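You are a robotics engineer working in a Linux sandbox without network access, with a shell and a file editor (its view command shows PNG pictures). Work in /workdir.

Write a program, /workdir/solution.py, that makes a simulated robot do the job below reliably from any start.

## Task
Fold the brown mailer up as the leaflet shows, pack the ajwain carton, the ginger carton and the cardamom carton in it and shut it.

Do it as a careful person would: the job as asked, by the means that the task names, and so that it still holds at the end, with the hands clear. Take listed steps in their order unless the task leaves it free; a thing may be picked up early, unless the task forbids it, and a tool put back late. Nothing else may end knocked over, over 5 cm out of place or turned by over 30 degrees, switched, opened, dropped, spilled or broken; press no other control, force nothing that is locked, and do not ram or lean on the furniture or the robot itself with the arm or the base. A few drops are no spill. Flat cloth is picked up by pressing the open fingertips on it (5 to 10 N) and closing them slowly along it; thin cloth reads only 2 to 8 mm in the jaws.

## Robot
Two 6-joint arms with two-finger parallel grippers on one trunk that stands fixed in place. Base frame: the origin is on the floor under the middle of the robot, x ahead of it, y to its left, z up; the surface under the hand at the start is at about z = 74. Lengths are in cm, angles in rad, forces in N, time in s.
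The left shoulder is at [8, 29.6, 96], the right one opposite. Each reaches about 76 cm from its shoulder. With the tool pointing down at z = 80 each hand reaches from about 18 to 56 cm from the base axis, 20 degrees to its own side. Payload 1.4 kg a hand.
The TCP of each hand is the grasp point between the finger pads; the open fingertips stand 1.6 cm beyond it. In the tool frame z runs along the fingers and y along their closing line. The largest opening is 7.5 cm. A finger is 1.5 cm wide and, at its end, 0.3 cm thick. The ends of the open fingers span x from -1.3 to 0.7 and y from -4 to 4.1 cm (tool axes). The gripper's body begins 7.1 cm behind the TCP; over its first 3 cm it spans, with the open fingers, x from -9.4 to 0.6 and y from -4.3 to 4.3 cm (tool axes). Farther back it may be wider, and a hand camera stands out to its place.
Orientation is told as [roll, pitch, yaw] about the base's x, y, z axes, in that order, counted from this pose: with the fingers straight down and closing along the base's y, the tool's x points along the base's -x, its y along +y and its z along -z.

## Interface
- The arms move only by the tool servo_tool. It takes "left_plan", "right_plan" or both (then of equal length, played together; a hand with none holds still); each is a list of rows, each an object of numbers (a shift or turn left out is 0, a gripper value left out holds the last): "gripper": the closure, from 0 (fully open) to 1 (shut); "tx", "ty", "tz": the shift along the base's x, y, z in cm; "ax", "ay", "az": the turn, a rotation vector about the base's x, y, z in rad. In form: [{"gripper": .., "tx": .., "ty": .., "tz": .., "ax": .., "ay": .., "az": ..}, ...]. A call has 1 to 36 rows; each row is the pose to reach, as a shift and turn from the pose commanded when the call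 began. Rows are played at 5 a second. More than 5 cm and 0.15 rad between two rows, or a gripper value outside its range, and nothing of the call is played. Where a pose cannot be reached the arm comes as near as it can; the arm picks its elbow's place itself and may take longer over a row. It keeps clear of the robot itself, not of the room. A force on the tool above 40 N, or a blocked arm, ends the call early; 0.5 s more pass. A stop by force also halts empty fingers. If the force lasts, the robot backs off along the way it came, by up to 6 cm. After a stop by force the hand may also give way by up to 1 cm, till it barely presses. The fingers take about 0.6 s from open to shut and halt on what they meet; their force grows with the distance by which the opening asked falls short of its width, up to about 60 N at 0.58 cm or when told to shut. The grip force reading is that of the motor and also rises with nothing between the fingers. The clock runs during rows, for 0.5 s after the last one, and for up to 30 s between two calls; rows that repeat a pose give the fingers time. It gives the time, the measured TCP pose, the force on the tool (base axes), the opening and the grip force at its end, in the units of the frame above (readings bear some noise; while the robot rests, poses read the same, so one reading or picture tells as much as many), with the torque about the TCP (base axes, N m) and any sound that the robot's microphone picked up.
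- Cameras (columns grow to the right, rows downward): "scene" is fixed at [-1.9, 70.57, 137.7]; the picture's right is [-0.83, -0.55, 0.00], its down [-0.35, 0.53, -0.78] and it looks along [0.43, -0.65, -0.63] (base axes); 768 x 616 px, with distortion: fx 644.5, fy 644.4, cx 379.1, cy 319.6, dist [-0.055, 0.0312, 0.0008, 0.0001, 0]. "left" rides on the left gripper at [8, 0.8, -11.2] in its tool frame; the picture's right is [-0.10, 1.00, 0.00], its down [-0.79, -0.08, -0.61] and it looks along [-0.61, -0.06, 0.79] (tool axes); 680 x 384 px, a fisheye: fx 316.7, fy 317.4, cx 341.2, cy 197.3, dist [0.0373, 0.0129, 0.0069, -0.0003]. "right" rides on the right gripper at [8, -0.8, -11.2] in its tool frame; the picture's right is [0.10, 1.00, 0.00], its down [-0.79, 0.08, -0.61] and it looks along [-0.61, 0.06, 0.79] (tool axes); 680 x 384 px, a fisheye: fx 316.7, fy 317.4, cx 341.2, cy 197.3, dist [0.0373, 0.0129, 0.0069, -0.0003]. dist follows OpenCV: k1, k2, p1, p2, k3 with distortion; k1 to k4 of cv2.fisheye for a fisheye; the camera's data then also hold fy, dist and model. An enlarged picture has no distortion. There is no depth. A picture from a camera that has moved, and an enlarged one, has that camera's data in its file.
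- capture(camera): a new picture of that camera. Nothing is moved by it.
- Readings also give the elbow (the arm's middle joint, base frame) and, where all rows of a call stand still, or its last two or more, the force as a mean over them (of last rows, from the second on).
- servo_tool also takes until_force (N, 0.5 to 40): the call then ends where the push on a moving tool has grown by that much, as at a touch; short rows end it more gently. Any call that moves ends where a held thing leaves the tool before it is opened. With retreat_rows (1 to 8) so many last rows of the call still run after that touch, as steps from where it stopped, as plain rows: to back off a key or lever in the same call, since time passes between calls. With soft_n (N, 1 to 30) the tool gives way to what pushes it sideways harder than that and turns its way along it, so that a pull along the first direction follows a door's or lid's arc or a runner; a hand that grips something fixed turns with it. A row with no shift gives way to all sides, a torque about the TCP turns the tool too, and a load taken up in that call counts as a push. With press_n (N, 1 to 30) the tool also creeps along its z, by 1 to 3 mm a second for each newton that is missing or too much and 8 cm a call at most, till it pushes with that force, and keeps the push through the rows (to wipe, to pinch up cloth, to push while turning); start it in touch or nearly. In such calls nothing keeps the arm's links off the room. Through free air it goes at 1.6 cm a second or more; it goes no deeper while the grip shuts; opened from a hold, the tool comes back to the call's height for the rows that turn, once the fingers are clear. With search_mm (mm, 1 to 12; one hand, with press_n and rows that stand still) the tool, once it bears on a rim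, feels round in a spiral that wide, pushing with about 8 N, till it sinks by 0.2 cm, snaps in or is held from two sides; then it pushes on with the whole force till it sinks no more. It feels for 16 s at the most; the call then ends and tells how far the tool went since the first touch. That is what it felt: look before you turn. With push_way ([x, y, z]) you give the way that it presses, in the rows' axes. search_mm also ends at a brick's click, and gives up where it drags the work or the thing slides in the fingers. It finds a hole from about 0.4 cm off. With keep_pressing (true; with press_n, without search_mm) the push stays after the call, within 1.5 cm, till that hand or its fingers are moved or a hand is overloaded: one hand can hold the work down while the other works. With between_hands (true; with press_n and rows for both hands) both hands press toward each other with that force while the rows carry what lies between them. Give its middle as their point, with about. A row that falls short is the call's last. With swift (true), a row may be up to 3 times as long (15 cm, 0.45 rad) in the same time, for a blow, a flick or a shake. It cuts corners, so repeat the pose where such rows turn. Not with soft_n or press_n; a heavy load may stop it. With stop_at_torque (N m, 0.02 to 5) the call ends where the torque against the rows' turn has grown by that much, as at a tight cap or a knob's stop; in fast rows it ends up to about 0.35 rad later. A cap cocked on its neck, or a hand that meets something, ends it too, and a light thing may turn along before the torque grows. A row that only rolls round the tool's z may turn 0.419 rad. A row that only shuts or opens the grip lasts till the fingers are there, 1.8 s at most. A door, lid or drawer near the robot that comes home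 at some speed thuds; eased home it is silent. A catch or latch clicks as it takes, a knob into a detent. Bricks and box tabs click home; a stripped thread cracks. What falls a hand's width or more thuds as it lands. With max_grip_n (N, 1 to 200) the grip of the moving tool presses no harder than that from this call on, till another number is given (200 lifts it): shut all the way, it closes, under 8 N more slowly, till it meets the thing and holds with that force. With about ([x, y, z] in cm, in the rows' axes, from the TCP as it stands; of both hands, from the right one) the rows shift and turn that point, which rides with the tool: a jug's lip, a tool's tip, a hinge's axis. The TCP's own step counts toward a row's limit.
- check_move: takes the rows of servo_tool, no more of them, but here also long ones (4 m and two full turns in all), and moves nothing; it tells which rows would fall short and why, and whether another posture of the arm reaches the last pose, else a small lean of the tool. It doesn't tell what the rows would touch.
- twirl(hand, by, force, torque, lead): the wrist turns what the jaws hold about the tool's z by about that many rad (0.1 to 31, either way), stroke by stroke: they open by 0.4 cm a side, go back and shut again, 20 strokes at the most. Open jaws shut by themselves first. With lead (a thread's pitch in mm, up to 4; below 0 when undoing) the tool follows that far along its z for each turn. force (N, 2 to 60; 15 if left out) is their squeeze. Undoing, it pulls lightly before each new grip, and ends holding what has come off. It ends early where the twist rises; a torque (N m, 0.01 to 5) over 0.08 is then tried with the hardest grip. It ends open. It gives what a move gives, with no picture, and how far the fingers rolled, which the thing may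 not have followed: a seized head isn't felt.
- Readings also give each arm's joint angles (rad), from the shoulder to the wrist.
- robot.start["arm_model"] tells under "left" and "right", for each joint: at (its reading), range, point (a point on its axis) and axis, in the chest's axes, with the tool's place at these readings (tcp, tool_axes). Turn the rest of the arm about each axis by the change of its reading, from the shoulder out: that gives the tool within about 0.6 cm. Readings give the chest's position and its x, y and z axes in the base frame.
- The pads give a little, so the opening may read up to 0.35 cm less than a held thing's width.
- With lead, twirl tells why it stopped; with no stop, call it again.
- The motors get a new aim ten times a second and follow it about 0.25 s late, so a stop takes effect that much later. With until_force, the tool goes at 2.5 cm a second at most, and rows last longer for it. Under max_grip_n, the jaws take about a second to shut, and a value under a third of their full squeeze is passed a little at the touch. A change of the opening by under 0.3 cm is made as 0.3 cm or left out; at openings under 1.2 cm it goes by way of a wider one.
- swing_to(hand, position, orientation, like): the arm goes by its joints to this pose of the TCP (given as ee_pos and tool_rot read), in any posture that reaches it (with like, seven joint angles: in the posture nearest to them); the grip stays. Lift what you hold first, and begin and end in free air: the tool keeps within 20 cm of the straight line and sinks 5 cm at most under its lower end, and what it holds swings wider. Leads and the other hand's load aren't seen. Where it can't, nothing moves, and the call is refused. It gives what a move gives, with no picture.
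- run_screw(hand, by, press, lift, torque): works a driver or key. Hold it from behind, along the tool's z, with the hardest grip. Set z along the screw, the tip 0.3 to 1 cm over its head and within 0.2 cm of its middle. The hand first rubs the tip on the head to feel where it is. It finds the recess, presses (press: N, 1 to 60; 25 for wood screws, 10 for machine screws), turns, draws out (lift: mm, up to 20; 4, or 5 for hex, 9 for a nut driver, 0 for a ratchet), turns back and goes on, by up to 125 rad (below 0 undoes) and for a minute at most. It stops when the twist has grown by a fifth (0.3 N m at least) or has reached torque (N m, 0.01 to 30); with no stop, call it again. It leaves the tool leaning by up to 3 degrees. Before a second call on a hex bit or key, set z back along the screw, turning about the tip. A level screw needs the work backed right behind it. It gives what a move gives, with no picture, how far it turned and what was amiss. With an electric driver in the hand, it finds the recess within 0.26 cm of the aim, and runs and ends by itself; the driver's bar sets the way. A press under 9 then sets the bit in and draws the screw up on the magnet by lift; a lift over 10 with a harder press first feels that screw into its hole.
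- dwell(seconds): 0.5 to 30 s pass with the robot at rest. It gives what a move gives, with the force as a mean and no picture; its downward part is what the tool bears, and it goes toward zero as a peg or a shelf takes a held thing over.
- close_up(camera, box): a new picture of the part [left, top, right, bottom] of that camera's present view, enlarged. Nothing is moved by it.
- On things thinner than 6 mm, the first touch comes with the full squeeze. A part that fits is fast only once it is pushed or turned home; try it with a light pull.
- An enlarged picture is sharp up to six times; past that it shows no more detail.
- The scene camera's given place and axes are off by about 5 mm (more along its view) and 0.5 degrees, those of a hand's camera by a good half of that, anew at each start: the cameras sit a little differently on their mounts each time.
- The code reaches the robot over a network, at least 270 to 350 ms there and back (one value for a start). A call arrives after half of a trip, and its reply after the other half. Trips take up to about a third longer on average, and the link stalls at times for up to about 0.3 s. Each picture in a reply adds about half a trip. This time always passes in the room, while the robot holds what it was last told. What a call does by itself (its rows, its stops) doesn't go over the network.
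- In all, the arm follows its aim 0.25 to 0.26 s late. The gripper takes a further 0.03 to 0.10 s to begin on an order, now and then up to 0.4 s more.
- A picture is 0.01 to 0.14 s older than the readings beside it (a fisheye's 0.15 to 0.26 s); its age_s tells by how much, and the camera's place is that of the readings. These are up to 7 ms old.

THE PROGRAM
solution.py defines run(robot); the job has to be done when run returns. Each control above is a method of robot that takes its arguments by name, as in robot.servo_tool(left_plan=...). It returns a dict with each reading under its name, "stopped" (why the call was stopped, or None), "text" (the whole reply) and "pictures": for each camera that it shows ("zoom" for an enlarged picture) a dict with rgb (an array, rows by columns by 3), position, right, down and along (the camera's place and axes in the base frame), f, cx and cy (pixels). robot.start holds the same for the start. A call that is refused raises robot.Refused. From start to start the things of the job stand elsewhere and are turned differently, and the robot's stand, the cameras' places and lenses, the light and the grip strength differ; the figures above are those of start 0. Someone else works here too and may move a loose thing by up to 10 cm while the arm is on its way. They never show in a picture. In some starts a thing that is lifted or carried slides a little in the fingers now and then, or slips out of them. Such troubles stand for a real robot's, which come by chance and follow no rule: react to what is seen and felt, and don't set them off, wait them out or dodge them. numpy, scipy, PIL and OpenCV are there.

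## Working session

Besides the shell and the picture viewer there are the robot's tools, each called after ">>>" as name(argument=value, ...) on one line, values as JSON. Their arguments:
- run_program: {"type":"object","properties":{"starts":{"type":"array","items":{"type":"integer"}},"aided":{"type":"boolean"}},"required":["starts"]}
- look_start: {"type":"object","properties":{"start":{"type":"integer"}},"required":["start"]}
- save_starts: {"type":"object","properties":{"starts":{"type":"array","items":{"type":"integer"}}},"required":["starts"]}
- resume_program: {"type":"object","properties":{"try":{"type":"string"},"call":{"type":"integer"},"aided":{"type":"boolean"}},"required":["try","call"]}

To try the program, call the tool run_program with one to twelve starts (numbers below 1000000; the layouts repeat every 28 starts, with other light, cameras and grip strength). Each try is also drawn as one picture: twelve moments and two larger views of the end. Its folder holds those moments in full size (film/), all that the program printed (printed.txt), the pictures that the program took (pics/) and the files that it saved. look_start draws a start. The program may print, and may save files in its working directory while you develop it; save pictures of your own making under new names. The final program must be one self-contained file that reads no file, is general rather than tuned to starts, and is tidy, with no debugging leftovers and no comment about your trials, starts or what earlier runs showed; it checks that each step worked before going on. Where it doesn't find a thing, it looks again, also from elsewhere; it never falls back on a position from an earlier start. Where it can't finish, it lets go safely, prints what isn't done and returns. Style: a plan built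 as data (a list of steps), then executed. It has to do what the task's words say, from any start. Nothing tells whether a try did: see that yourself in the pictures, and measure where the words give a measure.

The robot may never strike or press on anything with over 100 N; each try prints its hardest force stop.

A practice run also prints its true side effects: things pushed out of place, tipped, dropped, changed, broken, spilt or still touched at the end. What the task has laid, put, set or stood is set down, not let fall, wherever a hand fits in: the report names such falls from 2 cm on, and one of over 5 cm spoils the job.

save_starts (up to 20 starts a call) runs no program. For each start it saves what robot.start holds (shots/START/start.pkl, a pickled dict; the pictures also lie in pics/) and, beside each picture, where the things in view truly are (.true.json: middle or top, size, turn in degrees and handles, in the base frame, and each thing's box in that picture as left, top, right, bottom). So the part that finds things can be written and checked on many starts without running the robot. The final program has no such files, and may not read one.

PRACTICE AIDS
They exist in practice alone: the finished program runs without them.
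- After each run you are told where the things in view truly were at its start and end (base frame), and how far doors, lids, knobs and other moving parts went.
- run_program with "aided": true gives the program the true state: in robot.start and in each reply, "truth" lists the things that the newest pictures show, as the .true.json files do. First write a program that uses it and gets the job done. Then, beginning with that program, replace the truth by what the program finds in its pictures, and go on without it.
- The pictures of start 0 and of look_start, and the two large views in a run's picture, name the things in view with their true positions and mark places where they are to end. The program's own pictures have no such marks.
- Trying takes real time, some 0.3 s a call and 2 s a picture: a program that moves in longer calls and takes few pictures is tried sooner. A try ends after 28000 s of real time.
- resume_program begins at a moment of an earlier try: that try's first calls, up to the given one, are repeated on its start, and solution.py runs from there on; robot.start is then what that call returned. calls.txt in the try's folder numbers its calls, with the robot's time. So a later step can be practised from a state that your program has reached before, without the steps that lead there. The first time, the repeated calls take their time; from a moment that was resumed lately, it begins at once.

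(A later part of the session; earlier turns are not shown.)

```bash
cd /workdir && sed -n 1,420p src/job.py
```

```text
# ---- The job ----
class Frame:
    """Axes to work in; they may be a mirror image, so that one motion serves both sides."""
    def __init__(self, origin, *axes):
        self.origin, self.A = origin, np.column_stack(axes)

    def p(self, *a): return self.origin + self.A @ vec(*a)
    def d(self, *a): return self.A @ vec(*a)
    def of(self, p): return (p - self.origin) @ self.A
    def tool(self, z, x): return tool(self.d(*z), self.d(*x))

    def way(self, p, R, gap=None, f=(0, 0, 0), off=TIP): return Way(self.p(*p), R, gap, self.d(*f), off)


def crease(box, name, toward=(-1, 0, 0)):
    """The frame of a crease: out along the unfolded panel, along the crease, and the way the panel folds."""
    parent, at, way, _ = PANELS[name]
    R = box.panels()[0][NAMES.index(parent)]
    out = R @ vec(*way, 0)
    along = np.cross(R[:, 2], out)
    return Frame(box.point(parent, *at), out, along * np.sign(along @ toward), R[:, 2])


def stance(hand, inward=0, forward=0, yaw=0):
    """Fingers down, then pointing inward and forward by these angles; yaw swings the camera to the hand's own side."""
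    s = SIDE[hand]
    return tool((tand(forward), -s * tand(inward), -1), (-cosd(yaw), s * sind(yaw), 0))


def pad(R, side, gap, x=0.0):
    """The end of the pad that lies toward side, in the tool frame."""
    return TIP + (x, np.sign(R[:, 1] @ side) * gap / 2, 0)


# Tool poses for the survey: ahead of and beside the blank, height, and the stance.
SURVEY = [(-4, 24, 22, 0, 0, 0), (-4, 14, 20, 10, 0, 70), (4, 20, 13, 0, -10, 100), (0, 0, 12, 25, -8, 85),
          (6, 16, 10, 35, 0, 25), (-7, 14, 9, 50, 20, 10), (-6, 3, 14, 0, 15, 0), (-2, 8, 16, 15, 20, -30)]
# Tool places and stances from which the hands search the table.
SWEEP = [(41, 24, 4, 0, 85), (31, 33, 0, 0, 0), (36, 30, 0, 0, -55), (28, 32, 0, -20, 20), (40, 36, 0, 10, 40)]
HOME = 40, 0, -90            # where the box is folded, its front toward the robot
LEAN = 17                    # the tool's lean toward the robot that fits it between the box's walls
SHORT_OF = 1.0               # how far short of its middle a carton is taken, so that the gripper clears the lid


class Hands:
    """Moves that serve all parts of the job."""
    def __init__(self, robot):
        self.bot = Bot(robot)
        self.arm = self.bot.arm
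        self.box, self.cartons, self.views, self.load = None, {}, [], None

    def go(self, hand, *ways, **options): self.bot.move({hand: list(ways)}, **options)

    def wait(self, seconds): self.bot.robot.dwell(seconds=seconds)

    def post(self, hand, ahead=0):
        """Where a hand waits, and looks at the mailer."""
        return self.eased(hand, Way((41 + ahead, 24 * SIDE[hand], TABLE + 19), stance(hand, 4, 0, 85), GAPE))

    def perch(self, hand):
        """From where a hand sees the raised lid."""
        return Way((39, 19 * SIDE[hand], TABLE + 31), stance(hand, 14, 10, 85), GAPE)

    def side(self, hand):
        """The box's axes as seen from this hand's side: outward, toward the lid, and up."""
        R = spin(self.box['yaw'])
        return Frame(self.box.origin, -SIDE[hand] * R[:, 0], R[:, 1], UP)

    def park(self, hands=HANDS): self.bot.move({h: [Way((34, 36 * SIDE[h], TABLE + 22), stance(h, yaw=30), GAPE)] for h in hands})

    def eased(self, hand, way):
        """The waypoint, with the tool leaning away from the shoulder as far as the arm needs to reach it."""
        axis = unit(np.cross(way.p - (6, 30 * SIDE[hand], 0), UP))
        for lean in range(0, 50, 4):
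            leaning = way.but(R=turn(axis * np.radians(lean)) @ way.R)
            if self.arm[hand].reaches(leaning): return leaning
        return way

    def settle(self, hand, way, within=0.15, rounds=3):
        """Brings the tool to the waypoint, making up for what the readings say it falls short."""
        arm, extra = self.arm[hand], np.zeros(3)
        for _ in range(rounds):
            miss = way.p - arm.tip()
            if norm(miss) < within: break
            extra += 0.8 * miss
            self.go(hand, way.but(extra), hold=1)

    def squeeze(self, hand, way, force, width):
        """Shuts the jaws with this force; says whether they came to about this width."""
        for _ in range(4):
            self.go(hand, way, hold=4, max_grip_n=force)
            if self.arm[hand].width < width + 0.15: break
        trace(self, f'squeezed {self.arm[hand].width}')
        return abs(self.arm[hand].width - width) < 0.5

    def withdraw(self):
        """Each hand lets go, backs out along its fingers, and goes aside on the robot's side of the work."""
        for hand, arm in self.arm.items():
            try:
                if self.load and self.load[0] == hand: self.put_back()
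                p, R = arm.pose()
                free = Way(p + R @ TIP, R, min(arm.width + 1, GAPE))
                self.go(hand, free, hold=2, max_grip_n=200)
                if SIDE[hand] * p[1] > 20 and p[2] > TABLE + 15: continue
                back = free.but(UP * 2 - R[:, 2] * 7)
                high = Way((31, back.p[1], max(back.p[2], TABLE + 18)), stance(hand, 10, 0, 20))
                self.go(hand, *[w for w in (back, high) if arm.reaches(w)], high.but(p=vec(32, 28 * SIDE[hand], TABLE + 20)))
            except Trouble as why:
                print(f'The {hand} hand did not get clear: {why}')


class Eyes(Hands):
    """Finds the mailer and the cartons, and each arm's true kinematics."""
    def survey(self):
        start = self.bot.robot.start['pictures']
        self.park()
        before = self.bot.photo('scene')
        first = [self.bot.photo(h) for h in HANDS]
        box, score = spot_blank([before] + first + [View(start['scene'])] * (self.box is None))
        if score < 0.5: raise Trouble('the blank is not in view')
        self.box = box = fit([before], box, dict(x=3, y=3, yaw=6), reaches=(24, 12, 6, 3))[0]
        middle, views = box.point('base', 0, 4), []
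        for hand in HANDS:
            s, arm = SIDE[hand], self.arm[hand]
            for ahead, beside, height, *angles in SURVEY:
                p = np.clip(middle[0] + ahead, 32, 48), s * np.clip(s * middle[1] + beside, -2, 32), TABLE + height
                way = Way(p, stance(hand, *angles), GAPE)
                if arm.reaches(way):
                    self.go(hand, way, hold=1)
                    views.append(self.bot.photo(hand))
            self.park()
        after = self.bot.photo('scene')
        gain, loss = likeness([after], box) - likeness([before], box)
        log('  survey', gain, loss, likeness([before], box))
        if loss - gain > 0.04 * likeness([before], box)[0]: raise Trouble('the blank was moved during the survey')
        self.box = self.calibrate(views, box)
        for name in CARTONS:
            found = find_carton(after, name)
            if found is not None: self.cartons[name] = found

    def calibrate(self, views, box):
        seen = []
        for v in views:
            _, (shift,), (edges,), solution = fit([v], box, {}, play=(2.0, 0.08), reaches=(40, 30, 20, 12, 8, 4, 3))
            scale = np.repeat((2.0, 0.08), 3)
            spread = np.linalg.inv(solution.jac.T @ solution.jac) * np.outer(scale, scale) + np.diag(np.repeat((0.08, 0.003), 3) ** 2)
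            if edges.found.sum() > 60: seen.append((v, v.moved(shift), np.linalg.cholesky(np.linalg.inv(spread)).T))
        prior = np.r_[.02, .02, .02, .06, .03, .04, 1.2, .5, .3, .006, .015, .005, .3, .3, .3, .005, .005, .005]
        scale = np.r_[1.0, 1.0, 0.8, prior, prior]

        def misses(y):
            x = y * scale
            Q, out = spin(x[2]), []
            part = dict(zip(HANDS, x[3:].reshape(2, -1)))
            chain = {h: self.arm[h].told.adjusted(part[h]) for h in HANDS}
            for v, fitted, weight in seen:
                at, axes = v.placed(chain[v.hand].fk(v.q), part[v.hand][12:])
                at = Q.T @ (at - box.origin - (*x[:2], 0)) + box.origin
                m = weight @ np.r_[at - fitted.at, rotvec((axes @ Q).T @ fitted.axes)]
                out.append(m / (1 + (m @ m) / 30) ** 0.25)
            return np.r_[np.concatenate(out), y]
        solution = least_squares(misses, np.zeros(len(scale)), max_nfev=30)
        x = solution.x * scale
        log('  calib', np.round(norm(solution.fun[:-len(scale)].reshape(-1, 6), axis=1)).astype(int))
        for h, part in zip(HANDS, x[3:].reshape(2, -1)):
            arm = self.arm[h]
            arm.true, arm.mount = arm.told.adjusted(part), part[12:]
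            p, R = arm.true.fk(arm.goal)
            arm.aim = Way(p + R @ TIP, R, arm.aim.gap)
        return box.changed(dict(x=x[0], y=x[1], yaw=x[2]))

    def look(self, expected=()):
        """Both hands look at the mailer, for its pose and its creases; some should now stand as expected."""
        views, expected = [], dict(expected)
        ears = [name.split()[:2] for name in expected if name.endswith('ear') and len(expected) == 1]
        rounds = [{h: self.perch(h) for h in HANDS}] * ('lid' in expected) + [{h: self.post(h, 11 if wall == 'front' else -10)} for h, wall in ears]
        for places in rounds + [{h: self.post(h) for h in HANDS}]:
            self.bot.move({h: [way] for h, way in places.items()}, hold=1)
            views += map(self.bot.photo, places)
        keep(self, views, expected)
        self.views, self.box = views, assess(views, self.box.but(expected), list(expected))
        card, table = likeness(views, self.box)
        report(self, card, table)
        if card < 4000 or table > 0.15 * card: raise Trouble('the mailer does not look as it should')

    def spot(self, name):
        """Where a carton lies, roughly: from the scene camera, or else as the hands sweep the table."""
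        def views():
            yield self.bot.photo('scene')
            for x, y, *angles in SWEEP:
                self.bot.move({h: [Way((x, y * SIDE[h], TABLE + 21), stance(h, *angles), GAPE)] for h in HANDS}, hold=1)
                yield from map(self.bot.photo, HANDS)
        for view in views():
            found = find_carton(view, name)
            if found is not None: return found
        raise Trouble(f'the {name} carton is not in view')


class Packer(Eyes):
    """Handles the cartons."""
    @staticmethod
    def hand_for(pose): return 'left' if pose[1] > 0 else 'right'

    @staticmethod
    def lying(way): return vec(*way.p[:2], atand(way.R[1, 0], way.R[0, 0]))

    def grips(self, hand, pose, leans=(LEAN, 8, 0, -8, -16, 26, 35)):
        """The ways in which the open jaws can stand round a carton that lies on the table."""
        along = spin(pose[2])[:, 0]
        along *= np.sign(along[:2] @ (pose[:2] - (6, 30 * SIDE[hand])))
        for lean in leans:
            for d in (along, -along):
                way = Way(vec(*pose[:2], TABLE + 0.25 + abs(lean) / 80) - SHORT_OF * d, tool(tand(lean) * d - UP, -d), GAPE)
                if all(self.arm[hand].reaches(way.but(UP * z), 0.1) for z in (0, 7)): yield way

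    def astride(self, hand, name, *leans):
        """The first of these that the robot can get to, with a little room to spare; or None."""
        for way in self.grips(hand, self.cartons[name], *leans):
            if self.bot.allows(hand, way.but(UP * 3.5), way.but((-0.7, 0, -0.3)), way.but((-0.7, 0, 3.5))): return way

    def seek(self, name):
        """Finds a carton from close by, from several sides if need be; returns the hand that saw it."""
        for again in (False, True):
            if again or name not in self.cartons: self.cartons[name] = self.spot(name)
            pose = self.cartons[name]
            if self.box['front'] > 60 and self.inside(pose): raise Trouble(f'the {name} carton lies amiss in the box')
            hand = self.hand_for(pose)
            turns = [grip.R for grip in self.grips(hand, pose, [LEAN])][:1] + [stance(hand, yaw=yaw) for yaw in (70, 0, 110, -60)]
            for R in turns:
                ways = (Way(vec(*pose[:2], TABLE + z) + unit(R[:, 0] * (1, 1, 0)) * back, R, GAPE) for back, z in ((7, 7), (2, 9), (15, 10), (24, 12)))
                paths = ((self.eased(hand, way.but(UP * 4)), way) for way in ways if self.arm[hand].reaches(way))
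                path = next((path for path in paths if self.bot.allows(hand, *path, path[1].but((-1, 0, 0)))), None)
                if not path: continue
                self.go(hand, *path, hold=1)
                found = find_carton(self.bot.photo(hand), name)
                report_carton(self, name, found)
                if found is not None:
                    self.cartons[name] = found
                    return hand if norm(found[:2] - pose[:2]) < 4 else self.seek(name)
        raise Trouble(f'the {name} carton is not to be made out')

    def draw_in(self, hand, name):
        """A fingertip on top of a carton that the jaws cannot get at draws it to where they can."""
        pose, arm = self.cartons[name], self.arm[hand]
        top = vec(*pose[:2], TABLE + CARTONS[name][2] + 0.2)
        pull = unit(vec(42, np.clip(abs(pose[1]), 30, 44) * SIDE[hand], top[2]) - top)
        above = (self.eased(hand, Way(top + UP * 6, stance(hand, 0, *angles), 0)) for angles in ((0, 0), (-10, 85), (-25, 85), (-25, -70)))
        way = next((w.but(p=top) for w in above if self.bot.allows(hand, w, w.but(p=top - (0.5, 0, 1.5)), w.but(p=top + 7 * pull))), None)
        if not way: raise Trouble(f'the {name} carton is out of reach')
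        self.go(hand, way.but(UP * 6), way.but(UP * 1.5))
        self.go(hand, way, way.but(f=-6 * UP), way.but(f=2.5 * pull - 6 * UP), way.but(7 * pull, f=2.5 * pull - 6 * UP), step=1.2, hold=1)
        self.go(hand, way.but(7 * pull), way.but(7 * pull + 6 * UP))
        pose[:2] += 7 * pull[:2]

    def in_jaws(self, hand, name, bottom):
        """Where the held carton is, from the fingertips; None if the camera cannot make it out."""
        if abs(self.arm[hand].width - CARTONS[name][1]) > 0.5: raise Trouble(f'the {name} carton is not in the jaws')
        tip = self.arm[hand].tip()
        found = find_carton(self.bot.photo(hand), name, tip[2] - bottom)
        log('  in jaws', None if found is None else np.r_[found[:2] - tip[:2], found[2]], self.arm[hand].width)
        return None if found is None else vec(*found[:2] - tip[:2], 0) @ self.arm[hand].pose()[1]

    def pick(self, hand, name, way):
        """Takes a carton gently and lifts it a little; returns the fingertips' height over its bottom, and its place in the jaws."""
        self.go(hand, way.but(UP * 3.5))
        self.settle(hand, way.but(UP * 3.5), rounds=1)
        self.go(hand, way, step=1.5, hold=1)
        self.settle(hand, way, 0.25, 1)
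        held = self.squeeze(hand, self.arm[hand].aim.but(gap=0), 8, CARTONS[name][1] - 0.05)
        bottom = self.arm[hand].tip()[2] - TABLE
        if not held or bottom > 1.2: raise Trouble(f'the jaws missed the {name} carton')
        self.load = hand, name, way
        self.go(hand, way.but(UP * 2, gap=0), step=1.5, hold=1, carrying=True)
        return bottom, self.in_jaws(hand, name, bottom)

    def put(self, hand, name, way, room):
        """Sets the held carton down at the waypoint, opens the jaws by so much, and rises."""
        self.go(hand, way.but(UP * 2.5, gap=0), step=2, hold=1, carrying=True)
        self.settle(hand, way.but(UP * 2.5, gap=0), rounds=2)
        way = self.arm[hand].aim.but(UP * -2.5)
        self.go(hand, way.but(f=-1.0 * UP), step=0.8, hold=2)
        trace(self, 'put')
        self.load, way = None, way.but(gap=CARTONS[name][1] + room)
        self.go(hand, way, hold=3, max_grip_n=200)
        self.go(hand, way.but(UP * 3), step=1.5)

    def put_back(self):
        """A carton that is still in the jaws goes back to where it was taken."""
        (hand, name, way), self.load = self.load, None
        if abs(self.arm[hand].width - CARTONS[name][1]) > 0.5: return
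        aim = self.arm[hand].aim
        if abs(aim.p[1] - self.box['y']) < 16: self.leave_box(hand)
        self.go(hand, way.but(UP * 5, gap=0), step=2.5, carrying=True)
        self.put(hand, name, way, 2)

    def free_spots(self, hand, name):
        """Places at this hand's side, best first: on bare table, clear of the folding and of the other cartons."""
        self.go(hand, Way((33, 42 * SIDE[hand], TABLE + 20), stance(hand, 0, -8, 0), GAPE), hold=1)
        views = [self.bot.photo(camera) for camera in (hand, 'scene')]
        patch = np.stack(np.meshgrid(np.arange(-5.5, 6), np.arange(-4, 5), [TABLE]), -1).reshape(-1, 3)
        others = [pose for other, pose in self.cartons.items() if other != name]

        def cost(spot):
            bare = np.any([is_table(v.colour(v.pixel(patch + (*spot, 0)))) for v in views], 0).mean()
            crowd = sum(max(0, 12 - norm(pose[:2] - spot)) for pose in others)
            return 30 * (1 - bare) + 4 * crowd + abs(abs(spot[1]) - 46) + abs(spot[0] - 38) / 4
        return sorted(((x, y * SIDE[hand]) for x in range(36, 56, 2) for y in (43, 46, 49)), key=cost)

    def clear(self, name):
        """Sets a carton aside, unless it lies clear of the folding and ready to be taken; returns the hand and the grip for it."""
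        for _ in range(6):
            hand = self.seek(name)
            pose = self.cartons[name]
            way = (abs(pose[1]) > 41.5 or norm(pose[:2] - HOME[:2]) > 42) and self.astride(hand, name, [LEAN])
            if way: return hand, way
            if not self.astride(hand, name):
                self.draw_in(hand, name)
                continue
            spots = self.free_spots(hand, name)
            way = self.seek(name) == hand and self.astride(hand, name)
            if not way: continue
            up = way.but(UP * 3.5, gap=0)
            out = self.eased(hand, up.but((np.clip(33 - up.p[0], 0, 12), 0, 0)))
            ends = (Way((*spot, TABLE + 4), spin(a - self.lying(way)[2]) @ way.R, 0) for spot in spots for a in (180, 135, 225, 90, 270, 45, -45, 0))
            there = next((w for w in ends if self.arm[hand].reaches(w, 0.1) and any(self.grips(hand, self.lying(w), [LEAN]))
                          and self.bot.allows(hand, up, out, w, w.but(UP * -4))), None)
            if not there: break
            bottom, _ = self.pick(hand, name, way)
            self.go(hand, up, out, there, step=2.5, carrying=True)
            self.put(hand, name, there.but(UP * (bottom - 4)), 2)
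            self.cartons[name] = self.lying(there)
        raise Trouble(f'the {name} carton does not get to a free place')

    def set_aside(self, name):
        for other in set(CARTONS) - set(self.cartons): self.cartons[other] = self.spot(other)
        self.clear(name)

    def within(self, u, z, gap, roll=0, lean=LEAN, v=0.2 - SHORT_OF):
        """The tool in the box, its jaws closing along it; roll points the fingers toward the end."""
        F = Frame(self.box.origin, *spin(self.box['yaw']).T)
        return F.way((u, v, z), turn(F.d(0, -np.radians(roll), 0)) @ F.tool((0, tand(lean), -1), (0, -1, 0)), gap)

    def doorway(self, hand, gap):
        """The way in, from this hand's side and over the front corner."""
        return [self.within(-u * SIDE[hand], z, gap, v=-4.6) for u, z in ((22, 11), (8, 11.5))]

    def leave_box(self, hand):
        aim = self.arm[hand].aim
        self.go(hand, aim.but(spin(self.box['yaw']) @ (0, -1.5, TABLE + 9 - aim.p[2])), *self.doorway(hand, None)[::-1])

    def make_room(self):
        """The jaws go down between the two cartons in the box, and part them for the third."""
        hand = self.hand_for(self.cartons['cardamom'])
        way = lambda z, gap=0: self.within(-0.1, z, gap, lean=26, v=1.3)
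        self.go(hand, *self.doorway(hand, 0), self.within(0, 10, 0), way(3.5), hold=1)
        self.settle(hand, way(3.5), rounds=2)
        low = self.arm[hand].aim.but(UP * -2.5)
        self.go(hand, low, step=1.2, hold=1)
        if self.arm[hand].tip()[2] > TABLE + 1.7: raise Trouble('the fingers did not get between the cartons')
        self.go(hand, *[low.but(gap=gap) for gap in np.linspace(1, 5.4, 10)], hold=4)
        trace(self, 'parted')
        self.go(hand, low.but(gap=3), low.but(UP * 3, gap=3), step=1.5)
        self.leave_box(hand)

    def on_base(self, pose): return (pose[:2] - self.box.origin[:2]) @ spin(self.box['yaw'])[:2, :2]

    def inside(self, pose): return (np.abs(self.on_base(pose)) < (9, 5)).all()

    def packed(self, name):
        """How far along the box the carton lies, by each view of the last look that shows it in there."""
        seen = (find_carton(view, name, TABLE + CARD) for view in self.views)
        return [self.on_base(pose)[0] for pose in seen if pose is not None and self.inside(pose)]

    def pack(self, name, u):
        """Sets a carton down in the box, so far along it; the gripper leans away from the nearer end wall."""
        if self.packed(name): return
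        for last in (False, False, True):
            hand, way = self.clear(name)
            bottom, seat = self.pick(hand, name, way)
            door = self.doorway(hand, 0)
            self.go(hand, way.but(UP * 3.5, gap=0), door[0].but(UP * -7), door[0], step=2.5, hold=1, carrying=True)
            now = self.in_jaws(hand, name, bottom)
            if last or now is None or (abs(now[0] + SHORT_OF) < 0.9 and (seat is None or norm(now - seat) < 0.6)): break
            self.put_back()
        roll = 2.5 * u
        there = self.within(u, CARD + bottom + CARTONS[name][1] / 2 * sind(abs(roll)), 0, roll)
        self.go(hand, door[1], there.but(UP * 9.5), step=2.5, carrying=True)
        self.put(hand, name, there, 0.35)
        self.leave_box(hand)
        for expected in ({}, {'lid': self.box['lid']}):
            self.look(expected)
            if self.packed(name): return
        raise Trouble(f'the {name} carton is not to be seen in the box')

    def close_up(self, name, hand):
        """A fingertip on top of an outer carton slides it toward the middle, to leave room for the lid's wing."""
        S, arm = self.side(hand), self.arm[hand]
        for _ in range(3):
            self.look()
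            u = np.mean(self.packed(name) or -5.7 * SIDE[hand])
            log('  lies at', name, self.packed(name), u)
            if abs(u) < 5.3: return
            way = lambda u, z, *f: self.within(u, z, 0, -4 * SIDE[hand], v=-0.3).but(f=S.d(*f or (0, 0, 0)))
            start, end = u + 0.4 * SIDE[hand], -4.45 * SIDE[hand]
            self.go(hand, *self.doorway(hand, 0), way(start, 10), way(start, 3.5))
            self.go(hand, way(start, 2.2), way(start, 2.2, 0, 0, -4), step=1, hold=1)
            trace(self, 'put')
            self.go(hand, way(start, 2.2, -1.5, 0, -4), way(end, 2.2, -1.5, 0, -4), step=0.4, hold=3)
            trace(self, 'put')
            free = way(end, 2.2).but(p=arm.tip())
            self.go(hand, free, free.but(UP * 2), step=1)
            self.leave_box(hand)
            trace(self, 'put')
            if not self.packed(name): return
        if abs(u) > 6: raise Trouble(f'the {name} carton lies in the way of the wing')


class Folder(Packer):
```

```bash
cd /workdir && sed -n 421,841p src/job.py
```

```text
    """Folds the mailer."""
    def drag(self, goal, spots, posture):
        """Two fingertips press on the card at their spots, and take the box to the goal."""
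        by = {k: goal[k] - self.box[k] for k in ('x', 'y', 'yaw')}
        stages = [self.box.changed({k: d * t for k, d in by.items()}) for t in np.linspace(0, 1, 9)]
        paths = {}
        for h, spot in spots.items():
            P = np.array([b.point('base', *spot, CARD + 0.1) for b in stages])
            heading = np.gradient(P, axis=0)
            pull = 5.5 * heading / (norm(heading, axis=1)[:, None] + 0.02) - 10 * UP
            paths[h] = [self.eased(h, Way(p, posture(h, p), 0, f)) for p, f in zip(P, pull)]
        self.bot.move({h: [self.eased(h, p[0].but(UP * z, f=(0, 0, 0))) for z in (10, 2)] for h, p in paths.items()})
        self.bot.move({h: [p[0].but(f=(0, 0, 0)), p[0].but(f=-10 * UP)] + p for h, p in paths.items()}, step=1.5, hold=2)
        self.bot.move({h: [p[-1].but(UP * z, f=(0, 0, -f), p=self.arm[h].tip()) for z, f in ((0, 6), (0.5, 0), (10, 0))]
                       for h, p in paths.items()})
        self.box = goal

    def place(self, x, y, yaw, slack):
        """Slides the flat blank to this pose, with a hand on either side of its middle."""
        for _ in range(6):
            by = np.clip(1.1 * wrap(yaw - self.box['yaw']), -68, 68)
            if norm(self.box.origin[:2] - (x, y)) < 1.5 * slack and abs(by) < 6 * slack: return
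            goal = self.box.changed(dict(yaw=by))
            goal = goal.changed(dict(zip('xy', vec(x, y, 0) + spin(yaw) @ vec(0, 3, 0) - goal.point('base', 0, 3))))
            spots = {h: (0, 3) + (spin(-self.box['yaw'] - by / 2) @ vec(0, 12 * SIDE[h], 0))[:2] for h in HANDS}
            self.drag(goal, spots, lambda h, p: stance(h, 12, np.interp(p[0], (22, 30, 44, 60), (-14, 0, 0, 26)), 55))
            self.look()
        raise Trouble('the blank does not slide to its place')

    def lay_across(self, slack=1):
        side = 1 if cosd(self.box['yaw']) < 0 else -1
        self.place(41, 7 * side, -90 - 70 * side, slack)

    def keep_across(self):
        if self.box['back'] < 30: self.lay_across(2)

    def hands(self):
        """The hand on the front wall's side, and the hand on the lid's."""
        return HANDS if cosd(self.box['yaw']) < 0 else HANDS[::-1]

    def by_front(self, hand, box, gap, height, lean=17):
        """The jaws astride the front wall, toward this hand's end of it."""
        u = SIDE[hand] * spin(box['yaw'])[:, 0]
        return Way(box.point('base', -4 * SIDE[hand], -5.7, height), tool(tand(lean) * u - UP, -u), gap)

    def clasp(self, hand, lean=35, height=5.3, via=()):
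        """This hand takes the box by its front wall."""
        way = lambda gap, z: self.by_front(hand, self.box, gap, z, lean)
        self.go(hand, *via, self.eased(hand, way(5, 11)), way(5, height))
        if not self.squeeze(hand, way(0, height), 30, CARD): raise Trouble('the jaws missed the front wall')

    def unclasp(self, hand):
        way = self.arm[hand].aim.but(gap=4.5)
        self.go(hand, way, hold=2, max_grip_n=200)
        self.go(hand, self.eased(hand, way.but(UP * 6)))

    def by_corner(self, hand): return self.side(hand).way((15, -7, 14), stance(hand, 20, 0, 85))

    def round_lid(self, hand):
        """The way of the hand on the lid's side to the base, past the raised lid."""
        F = crease(self.box, 'front')
        return [self.eased(hand, F.way(p, F.tool((0, -tand(lean), -1), (0, 1, 0)))) for *p, lean in ((-27, 17, 20, 0), (-5, 17, 20, 0), (-5.5, 4, 13, 12))]

    def turn_to_face(self):
        """Takes the box by its front wall and turns it till that wall faces the robot."""
        hand, by = self.hands()[1], vec(*HOME) - [self.box[k] for k in ('x', 'y', 'yaw')]
        by[2] = wrap(by[2])
        stages = [self.box.changed(dict(zip(('x', 'y', 'yaw'), by * t))) for t in np.linspace(0, 1, 9)]
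        if abs(by[2]) > 40: self.park([OTHER[hand]])
        self.clasp(hand, LEAN, 5, self.round_lid(hand) if abs(by[2]) > 40 else [self.by_corner(hand)])
        self.go(hand, *[self.by_front(hand, b, 0, 5) for b in stages], step=2, hold=1)
        self.box = stages[-1]
        self.unclasp(hand)
        self.go(hand, self.by_corner(hand))

    def keep_home(self):
        """Brings the open box back if it has wandered from where it is folded."""
        if self.box['lid'] < 20 and (norm(self.box.origin[:2] - HOME[:2]) > 2 or abs(wrap(self.box['yaw'] - HOME[2])) > 6):
            self.turn_to_face()
            self.look()

    def hold(self, hand, p, R, via=()):
        """Shut fingers press the base down at p."""
        way = self.eased(hand, Way(p + UP * 0.25, R, 0))
        self.go(hand, *[self.eased(hand, w) for w in (*via, way.but(UP * 10), way.but(UP * 2))])
        self.go(hand, way, way.but(f=-19 * UP), step=1.0)
        self.go(hand, way.but(f=-(19 + np.clip(30 - self.arm[hand].felt, -7, 3)) * UP))
        log('  holding', hand, round(self.arm[hand].felt))

    def unhold(self, hand, height=10):
        free = self.arm[hand].aim.but(f=(0, 0, 0))
        self.go(hand, free, *[self.eased(hand, free.but(UP * z)) for z in (1.5, height)])

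    def prise(self, hand, F, length, along, angle=36):
        """Starts a flat flap: one finger presses at its crease, the other squeezes its edge, and the hand rolls it up."""
        slant = lambda a: F.tool((sind(a - 2.3), 0, -cosd(a - 2.3)), (0, 1, 0))

        def way(a, span, z=0, press=0, gap=GAPE):
            r, off = length - span, pad(slant(0), F.d(-1, 0, 0), span)
            return F.way((r * cosd(a), along, CARD / 2 + r * sind(a) + z), slant(a), gap, (0, 0, -press), off)
        span = GAPE - 1.3
        self.go(hand, way(0, span, 10), way(0, span, 1.5), hold=1)
        self.go(hand, way(0, span), way(0, span, 0, 20), step=1.0)
        self.squeeze(hand, way(0, span, 0, 20, 5), 14, span + 0.2)
        span = self.arm[hand].width
        self.go(hand, *[way(a, span, 0, 20, 5) for a in np.linspace(0, angle, 9)], hold=10)
        trace(self, 'prised')
        self.go(hand, *[way(a, span, 0, 20, 5) for a in (angle - 10, angle - 18)])
        self.go(hand, way(angle - 18, span, 0, 20), hold=2, max_grip_n=200)
        self.go(hand, way(angle - 18, span), way(angle - 18, span, 1.5).but(F.d(0.8, 0, 0)), way(0, span, 10))

    def arc(self, F, along, knots, R, gap=0, behind=0.3):
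        """Waypoints for a fingertip behind a panel. Each knot: the panel's angle, the radius, the push on its face,
        and the push toward its crease."""
        ways = []
        for one, two in zip(knots, knots[1:]):
            for a, r, face, inward in np.linspace(one, two, 2 + int(abs(two[0] - one[0]) / 8))[bool(ways):]:
                Q = turn(vec(0, -np.radians(a), 0))
                ways.append(F.way(Q @ vec(r, along, -behind), R(a), gap, Q @ vec(-inward, 0, face)))
        return ways

    def slip_under(self, hand, F, length, along, R):
        """Shut fingers slide along the table, under the raised edge of a flap."""
        way = lambda r, z, f=(0, 0, 0): F.way((length + r, along, z), R, 0, f)
        self.go(hand, way(3, 9), way(1.6, 1.2))
        self.go(hand, way(1.3, 0.15, (0, 0, -2)), way(-1, 0.15, (-3, 0, -1)), step=0.7)
        trace(self, 'under')

    def start_front(self):
        hand, holder = self.hands()
        F = crease(self.box, 'front')
        self.hold(holder, F.p(-10.5, 3, 0), F.tool((tand(48), 0, -1), (0, 1, 0)))
        self.prise(hand, F, 7.25, 4)
        self.unhold(holder)

    def hold_behind(self, holder):
        """The hand on the front's side presses the base, leaning away from the back wall."""
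        B = crease(self.box, 'back')
        self.hold(holder, B.p(-6.5, -2, 0), B.tool((tand(54), 0, -1), (0, 1, 0)))

    def start_tuck(self):
        holder, hand = self.hands()
        F = crease(self.box, 'tuck')
        self.go(hand, F.way((0, 3, 10), F.tool((0, 0, -1), (0, 1, 0)), GAPE))
        self.hold_behind(holder)
        self.prise(hand, F, 6.59, 2)
        self.unhold(holder)

    def overfold(self, hand, F, along, R, angle):
        """A fingertip behind a wall takes it on, far past upright, keeps it there till the crease has set, and lets it back."""
        arc = lambda *knots: self.arc(F, along, knots, lambda a: R)
        far, push = (angle, 6.1, 11.5, 0), 11.5
        ways = arc((70, 6, 3.5, 0), (128, 6.1, 3.5, 0), far)
        self.go(hand, *ways, step=1.5)
        for _ in range(9):
            r, _, z = F.of(self.arm[hand].tip())
            short = angle - 3 - atand(z, r)
            log(f'  short {short:.1f} push {push:.0f} felt {self.arm[hand].felt:.0f}', ang(self, hand)[-12:])
            push = np.clip(push + np.clip(0.5 * short - 2 * (short < -0.5), -4, 2.5 * (self.arm[hand].felt < 33)), 5, 22)
            self.go(hand, ways[-1].but(f=unit(ways[-1].f) * push), hold=4)
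        trace(self, 'held')
        self.go(hand, *arc((angle, 6.1, min(push, 11.5), 0), (128, 6.1, 3.5, 0), (100, 6, 0.5, 0), (60, 6, 0, 0)), step=1.5)
        self.go(hand, F.way((12, along + 1, 8), R))

    def raise_back(self):
        holder, hand = self.hands()
        F = crease(self.box, 'back')
        R = F.tool((-1, -0.5, -0.78), (0, 1, 0))
        arc = lambda *knots: self.arc(F, 2, knots, lambda a: R)
        self.go(hand, F.way((27, 2, 12), R, 0))
        self.hold_behind(holder)
        if self.box['back'] < 30:
            self.slip_under(hand, F, 24.85, 2, R)
            self.go(hand, *arc((1.5, 23.7, 0, 2), (12, 23.5, 0.7, 0), (40, 23.1, 1, 0), (115, 23.1, 1, 0), (50, 23.1, 0, 0)), step=3.5)
        self.go(hand, *arc((45, 20, 0, 0), (45, 6, 0, 0), (70, 6, 3.5, 0)), step=2.5)
        self.overfold(hand, F, 2, R, 154)
        self.go(hand, F.way((24, 3, 14), R))
        self.unhold(holder, 4)
        self.go(holder, self.arm[holder].aim.but(F.d(-12, 0, 7)))
        self.box['lid'] = -14

    def raise_front(self):
        hand, holder = self.hands()
        F = crease(self.box, 'front')
        R = F.tool((-1, 0.2, -0.7), (0, 1, 0))
        self.go(hand, F.way((10, 3, 8), R, 0))
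        self.hold(holder, F.p(-8.2, -2, 0), F.tool((-tand(2), -tand(20), -1), (0, 1, 0)), self.round_lid(holder))
        if self.box['front'] < 30: self.slip_under(hand, F, 7.25, 3, R)
        self.go(hand, *self.arc(F, 3, [(6, 6.2, 1, 3), (25, 6.1, 4.5, 3), (50, 6, 3.5, 0), (70, 6, 3.5, 0)], lambda a: R), step=1.5)
        self.overfold(hand, F, 3, R, 150)
        self.unhold(holder)
        self.go(holder, *self.round_lid(holder)[::-1])

    def beside(self, hand, gap=0):
        S = self.side(hand)
        return S.way((22, -4, 15), S.tool((-0.5, 0, -1), (0, -1, 0)), gap)

    def steady(self, hand):
        """This hand reaches in between the walls and holds the base down."""
        S = self.side(hand)
        R = S.tool((-tand(11), tand(LEAN), -1), (0, -1, 0))
        self.hold(hand, S.p(4.2, -0.7, CARD / 2), R, [S.way((13, -4, 13), R, 0)] * int(S.of(self.arm[hand].tip())[0] > 10))

    def unsteady(self, hand):
        self.unhold(hand, 11)
        S, aim = self.side(hand), self.arm[hand].aim
        self.go(hand, aim.but(S.d(15 - S.of(aim.p)[0], -4, 3)))

    def fold_ear(self, hand, wall):
        S, name = self.side(hand), f'{hand} {wall} ear'
        F = crease(self.box, name, UP)
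        R = lambda a: S.tool((-1, 0, -1.15), (0, np.interp(a, (-55, -10), (-0.35, -0.1)), 1))
        arc = lambda *knots: [w.but(UP * (TABLE + 1.8 - w.p[2])) for w in self.arc(F, 5.65 + 2, knots, R, behind=0.55)]
        rest = min(self.box[name], 20)
        reach = arc((rest - 36, 4.6, 0, 0), (rest - 4, 4.3, 0, 0), (rest + 30, 4.3, 1.7, 0), (90, 4.4, 1.7, 0), (150, 4.3, 1.7, 0))
        self.steady(OTHER[hand])
        self.go(hand, self.beside(hand), S.way((21, 0, 8), R(0)), reach[0].but(S.d(7, 0, 1)), reach[0])
        self.go(hand, *reach, step=1.5)
        trace(self, 'over')
        caught = norm(self.arm[hand].tip() - reach[-1].p) > 1.15
        self.wait(4)
        self.go(hand, *arc((150, 4.3, 1.7, 0), (120, 4.4, 0, 0), (60, 4.6, 0, 0)), step=1.5)
        self.go(hand, S.way((19, 0, 5), R(0)), self.beside(hand))
        self.unsteady(OTHER[hand])
        if caught: raise Trouble(f'the {name} has caught')

    def side_arc(self, hand, *knots):
        S, F = self.side(hand), crease(self.box, f'{hand} outer')
        return self.arc(F, -2.8, knots, lambda a: S.tool((-sind(55), tand(np.interp(a, (15, 70), (17, 40))), -cosd(55)), (0, -1, 0)))

    def start_side(self, hand):
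        """The other hand tips the box up by its front; a finger gets under the side's flap, and bends it up a little."""
        S, holder, R = self.side(hand), OTHER[hand], self.side_arc(hand, (0, 0, 0, 0), (0, 0, 0, 0))[0].R
        under = lambda u, z: S.way((u, -2.8, z), R, 0)
        self.go(hand, under(26, 14), under(28, 9), under(27.5, 1))
        self.clasp(holder, LEAN, 5, [self.by_corner(holder)])
        self.go(holder, self.by_front(holder, self.box, 0, 7.3), hold=1)
        self.go(hand, under(27, 0.5), under(23.7, 0.5), step=0.8)
        self.go(holder, self.by_front(holder, self.box, 0, 5.1), step=1, hold=1)
        self.unclasp(holder)
        self.steady(holder)
        self.go(hand, *self.side_arc(hand, (2, 13.9, 0, 0), (14, 13.8, 1, 0), (48, 13.6, 1, 0)), step=2.5, hold=10)
        trace(self, 'bent')
        self.go(hand, *self.side_arc(hand, (48, 13.6, 1, 0), (6, 13.8, 0, 0)), under(28, 2), under(28, 9), self.beside(hand), step=2.5)
        self.unsteady(holder)

    def fold_side(self, hand):
        self.steady(OTHER[hand])
        if self.box[f'{hand} outer'] < 80: self.roll_side(hand)
        else: self.go(hand, self.beside(hand), self.on_wall(hand, 4).but(self.side(hand).d(0, -3, 8)), self.on_wall(hand, 4))
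        self.go(OTHER[hand], self.arm[OTHER[hand]].aim.but(f=-9 * UP))
        locked = self.lock_side(hand)
        self.unsteady(OTHER[hand])
        if not locked: raise Trouble(f'the tabs of the {hand} side did not click')
        self.box = self.box.but({f'{hand} top': 90, f'{hand} inner': 90, 'front': 89, 'back': 89})

    def true_up(self, hand):
        """The open jaws go round the lid's wing, and the far finger draws the back wall upright."""
        S = self.side(hand)
        R = S.tool((-1, -0.03, -0.7), (0, 0.1, 1))
        way = lambda u, v, z, push=0: S.way((u, v, z), R, GAPE, (0, -push, 0), pad(R, S.d(0, 1, 0), GAPE))
        behind = S.of(self.box.but(dict(lid=-14)).point('lid', 0, 19.5))[1] + 3
        self.steady(OTHER[hand])
        self.go(hand, self.beside(hand), way(18.5, behind, 15), way(9.8, behind, 9.8))
        self.go(hand, way(9.8, 6, 9.8, 1), step=0.8, hold=4)
        trace(self, 'nudged')
        self.go(hand, way(9.8, 9.8, 9.8), way(18.5, 10, 15), self.beside(hand))
        self.unsteady(OTHER[hand])

    def roll_side(self, hand):
        """A finger raises the side, and the jaws roll its inner wall over the ears."""
        S, F, outer = self.side(hand), crease(self.box, f'{hand} outer'), self.box[f'{hand} outer']
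        R = lambda tilt: S.tool((-sind(tilt), tand(40), -cosd(tilt)), (0, -1, 0))
        knots = ((115, 5.9, 50, 1), (140, 5.7, 28, 6.5), (165, 5.5, 15, 7.5), (190, 5.5, 10, 7.2), (215, 5.5, 5, 5.6), (238, 5.6, 0, 4), (255, 5.7, 0, 2.6))
        if self.box[f'{hand} top'] < 25:
            ways = self.side_arc(hand, (0.45 * outer, 13.6, 0, 0), (outer + 6, 13.8, 1, 0), (100, 13.6, 1, 0))
            self.go(hand, ways[0].but(S.d(4.5, 0, 11)), ways[0].but(S.d(4.5, 0, 0.5)))
            self.go(hand, ways[0], step=1.2)
        else:
            ways = self.arc(F, -2.8, ((outer - 25, 6, 0, 0), (outer + 10, 6, 2, 0), (90, 6, 2, 0)), lambda a: R(np.interp(a, (30, 90), (62, 24))), GAPE)
            ways, knots = [w.but(off=pad(w.R, S.d(1, 0, -1), GAPE)) for w in ways], knots[3:]
            self.go(hand, ways[0].but(S.d(4, 0, 1)))
        self.go(hand, *ways, step=2.5)
        trace(self, 'up')
        for angle, r, tilt, gap in knots:
            Q = turn(vec(0, -np.radians(angle), 0))
            p = vec(9.5, 2.8, 7.9) + Q @ vec(r, 0, -0.5)
            self.go(hand, S.way(p, R(tilt), gap, Q @ vec(0, 0, 2.4 * (angle < 200)), pad(R(tilt), S.d(-1, 0, 0), gap)), step=1.5)
            if norm(self.arm[hand].tip() - self.arm[hand].aim.p) > 3: raise Trouble(f'the {hand} inner wall has caught')
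        trace(self, 'rolled')

    def on_wall(self, hand, gap, press=0, pull=0):
        """The jaws astride a side wall, their roots over its top, or pressing on it and pulling it outward."""
        S = self.side(hand)
        return S.way((9.4, -2.3, 7.7 if press else 8.7), S.tool((0, tand(40), -1), (0, -1, 0)), gap, (pull, 0, -press), (0.5, 0, -5.9))

    def lock_side(self, hand):
        """The jaws squeeze the inner wall home, and the root of a finger presses its tabs into their slots."""
        S, arm, clicks = self.side(hand), self.arm[hand], self.bot.clicks
        foot = lambda *a: self.on_wall(hand, *a)
        self.go(hand, foot(2.6))
        for _ in range(8):
            self.go(hand, foot(0), hold=7)
            home = arm.width < 1.1
            self.go(hand, foot(arm.width + 0.5), hold=3)
            if home: break
        for gap, f in ((1.35, 16), (0, 20), (1.35, 20), (0, 24), (1.35, 24)):
            self.go(hand, foot(gap, 0, 4), foot(gap, f, 4), hold=6)
            log(f'  pressed {f} ' + ang(self, hand), *(f'{a.felt:.0f}' for a in self.arm.values()))
            if self.bot.clicks > clicks: break
        self.go(hand, foot(1.4, 22), hold=3)
        log(f'  home ' + ang(self, hand))
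        self.go(hand, foot(1.4), foot(4), hold=2)
        self.go(hand, foot(4).but(S.d(0, -3, 8)), foot(4).but(S.d(12, -5, 11)))
        return self.bot.clicks > clicks

    def fold_wing(self, hand):
        """One finger takes the wing round, the other gets behind the lid, and the jaws crease it."""
        S, F, holder = self.side(hand), crease(self.box, f'{hand} wing', UP), OTHER[hand]

        def way(out, n, gap=GAPE, ahead=0):
            R = F.tool((-1, -tand(35), -tand(ahead)), (0, 1, 0))
            return F.way((out, 19.0, n), R, gap, off=pad(R, F.d(0, 0, 1), gap)).but(UP * 0.5)
        self.go(hand, self.beside(hand), way(11, 6, 0))
        self.clasp(holder, via=[self.by_corner(holder)])
        self.go(hand, way(9, -2.5, 0, 10), way(4.7, -2.5, 0, 10))
        self.go(hand, *[way(*w) for w in ((4.5, 2, 0, 5), (3.6, 4.8, 4), (2, 5.8), (0, 5.6), (-2, 4.7), (-3.5, 3.8))], step=0.8)
        self.go(hand, way(-4.2, 3.0, 4.5), way(-4.4, 2.35, 2.55), step=0.7, hold=2)
        trace(self, f'creased {self.arm[hand].width}')
        self.wait(10)
        self.go(hand, way(-4.2, 3.0, 4.5), way(-2.5, 4.6), way(1, 5.5), way(6, 6.5), step=1.5)
        self.go(hand, way(11, 6, 0), self.beside(hand))
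        self.unclasp(holder)
        self.go(holder, self.by_corner(holder))

    def fold_tuck(self, hand):
        """The jaws take the tuck flap from the side and turn it on its crease."""
        S, holder, first = self.side(hand), OTHER[hand], self.box['tuck']

        def way(angle, gap, u=6.0, push=0):
            lid = np.interp(angle, (60, 95), (self.box['lid'], min(self.box['lid'], -21)))
            F, Q = crease(self.box.but(dict(lid=lid)), 'tuck', S.d(1, 0, 0)), turn(vec(0, -np.radians(angle), 0))
            return F.way(Q @ (4.2, u, 0), F.tool(Q @ (-0.6, -1, 0), Q @ (1, 0, 0)), gap, Q @ (0, 0, push))
        aside = S.way((20, -2, 19), S.tool((-0.5, 0, -1), (0, -1, 0)), 5)
        self.clasp(holder, via=[self.by_corner(holder)])
        self.go(hand, aside, way(first, 5, 13).but(UP))
        self.go(hand, way(first, 5).but(UP), step=2)
        if not self.squeeze(hand, way(first, 0).but(UP), 15, CARD): raise Trouble('the jaws missed the tuck flap')
        self.go(hand, *[way(a, 0, push=2) for a in np.linspace(first, 104, 14)], hold=10)
        trace(self, 'folded')
        self.go(hand, *[way(a, 0) for a in np.linspace(104, 60, 7)])
        self.go(hand, way(60, 3), hold=2, max_grip_n=200)
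        self.go(hand, way(60, 3, 14), step=2)
        self.go(hand, aside)
        self.unclasp(holder)
        self.go(holder, self.by_corner(holder))

    def pin(self, hand):
        """This hand presses on the top of its side wall, clear of the lid's way."""
        S, u = self.side(hand), 9.2
        way = lambda u, z, f=0: S.way((u, -3.6, z), S.tool((-1, 0.15, -1.1), (0, -1, 0)), 0, (0, 0, -f))
        self.go(hand, way(18, 14))
        for _ in range(3):
            self.go(hand, way(u, 8.8), hold=1)
            self.settle(hand, way(u, 8.8))
            self.go(hand, way(u, 7.9), way(u, 7.9, 8), step=1, hold=1)
            if self.arm[hand].tip()[2] > TABLE + 7: self.go(hand, way(u, 7.9, 19), hold=1)
            trace(self, 'pinned')
            out, _, height = S.of(self.arm[hand].tip())
            if height > 7: return
            self.go(hand, way(out, height), way(out + 2, 10))
            u -= 0.35 * np.sign(out - u)
        raise Trouble('the finger does not stay on the side wall')

    def on_lid(self, hand, lid, gap, pitch, push):
        """The far finger bears on the back of the lid."""
        S = self.side(hand)
        p, R = self.box.but(dict(lid=lid)).point('lid', 0, 20.1, 0), S.tool((-0.85, tand(pitch), -1), (1, 0, 0))
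        return Way(p, R, gap, -push * S.d(0, cosd(lid), sind(lid)), pad(R, S.d(0, 1, 0), gap, 0.7))

    def lead_in(self, hand):
        """One finger bends the tuck flap down, the other comes behind the lid, and they lead the flap into the box."""
        S, lid, tuck = self.side(hand), self.box['lid'], self.box['tuck']

        def on_tuck(lid, tuck, r, gap, push=0.0, off=0.0):
            p = self.box.but(dict(lid=lid, tuck=tuck)).point('tuck', 0, 23.91 + r, -off)
            R = self.on_lid(hand, lid, gap, np.clip(lid - 20, 0, 25), 0).R
            return Way(p, R, gap, push * S.d(0, sind(lid), -cosd(lid)), pad(R, S.d(0, -1, 0), gap, 0.7))
        self.pin(OTHER[hand])
        above = self.eased(hand, on_tuck(lid, tuck, 5.6, 0, 0, 1.5).but(UP))
        self.go(hand, S.way((16, 4, 25), S.tool((-0.9, 0.1, -1), (1, -0.5, 0)), 0), above)
        self.settle(hand, above)
        self.go(hand, on_tuck(lid, tuck, 5.6, 0), step=1, hold=1)
        for least, back, *knot in ((0, 0, 62, 5.4, GAPE, 1), (8, 5, 85, 5.2, GAPE, 2.5), (12, 10, 105, 5, 6.5, 3.5), (18, 12, 120, 4.7, 5, 3)):
            self.go(hand, on_tuck(max(least, lid - back), *knot), step=1, hold=1)
            trace(self)
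        knots = (30, 4.2, 10, 2.5), (45, 4.2, 25, 3), (58, 4.2, 34, 3.5), (67, 4.4, 30, 4)
        ways = [self.on_lid(hand, *knot) for knot in knots if knot[0] > lid - 12]
        self.go(hand, *ways, step=1, hold=2)
        trace(self)
        self.settle(hand, ways[-1], 0.4)
        trace(self)
        extra = self.arm[hand].aim.p - ways[-1].p
        self.go(hand, *[self.on_lid(hand, *knot).but(extra) for knot in ((69, 4.6, 18, 4), (72, 6, 8, 4), (76, GAPE, 5, 4))], step=1, hold=1)
        trace(self)
        self.unhold(OTHER[hand], 3)
        self.go(OTHER[hand], self.arm[OTHER[hand]].aim.but(S.d(-9, -2, 4)))

    def close_lid(self, hand):
        """Leads the tuck flap in, and presses the lid home."""
        way = lambda lid, push: self.on_lid(hand, lid, GAPE, 5, push)
        if self.box['lid'] < 68: self.lead_in(hand)
        else: self.go(hand, way(65, 0).but(UP * 5), way(self.box['lid'], 0))
        for push in (5, 9, 13):
            self.go(hand, way(90, push), step=1, hold=3)
            trace(self, 'shut')
            home = self.arm[hand].tip()[2] < way(86, 0).p[2]
            if home and push > 5: break
        self.wait(8)
        self.go(hand, way(90, 0), way(90, 0).but(UP * 8), self.post(hand))
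        if not home: raise Trouble('the lid does not go all the way down')
```

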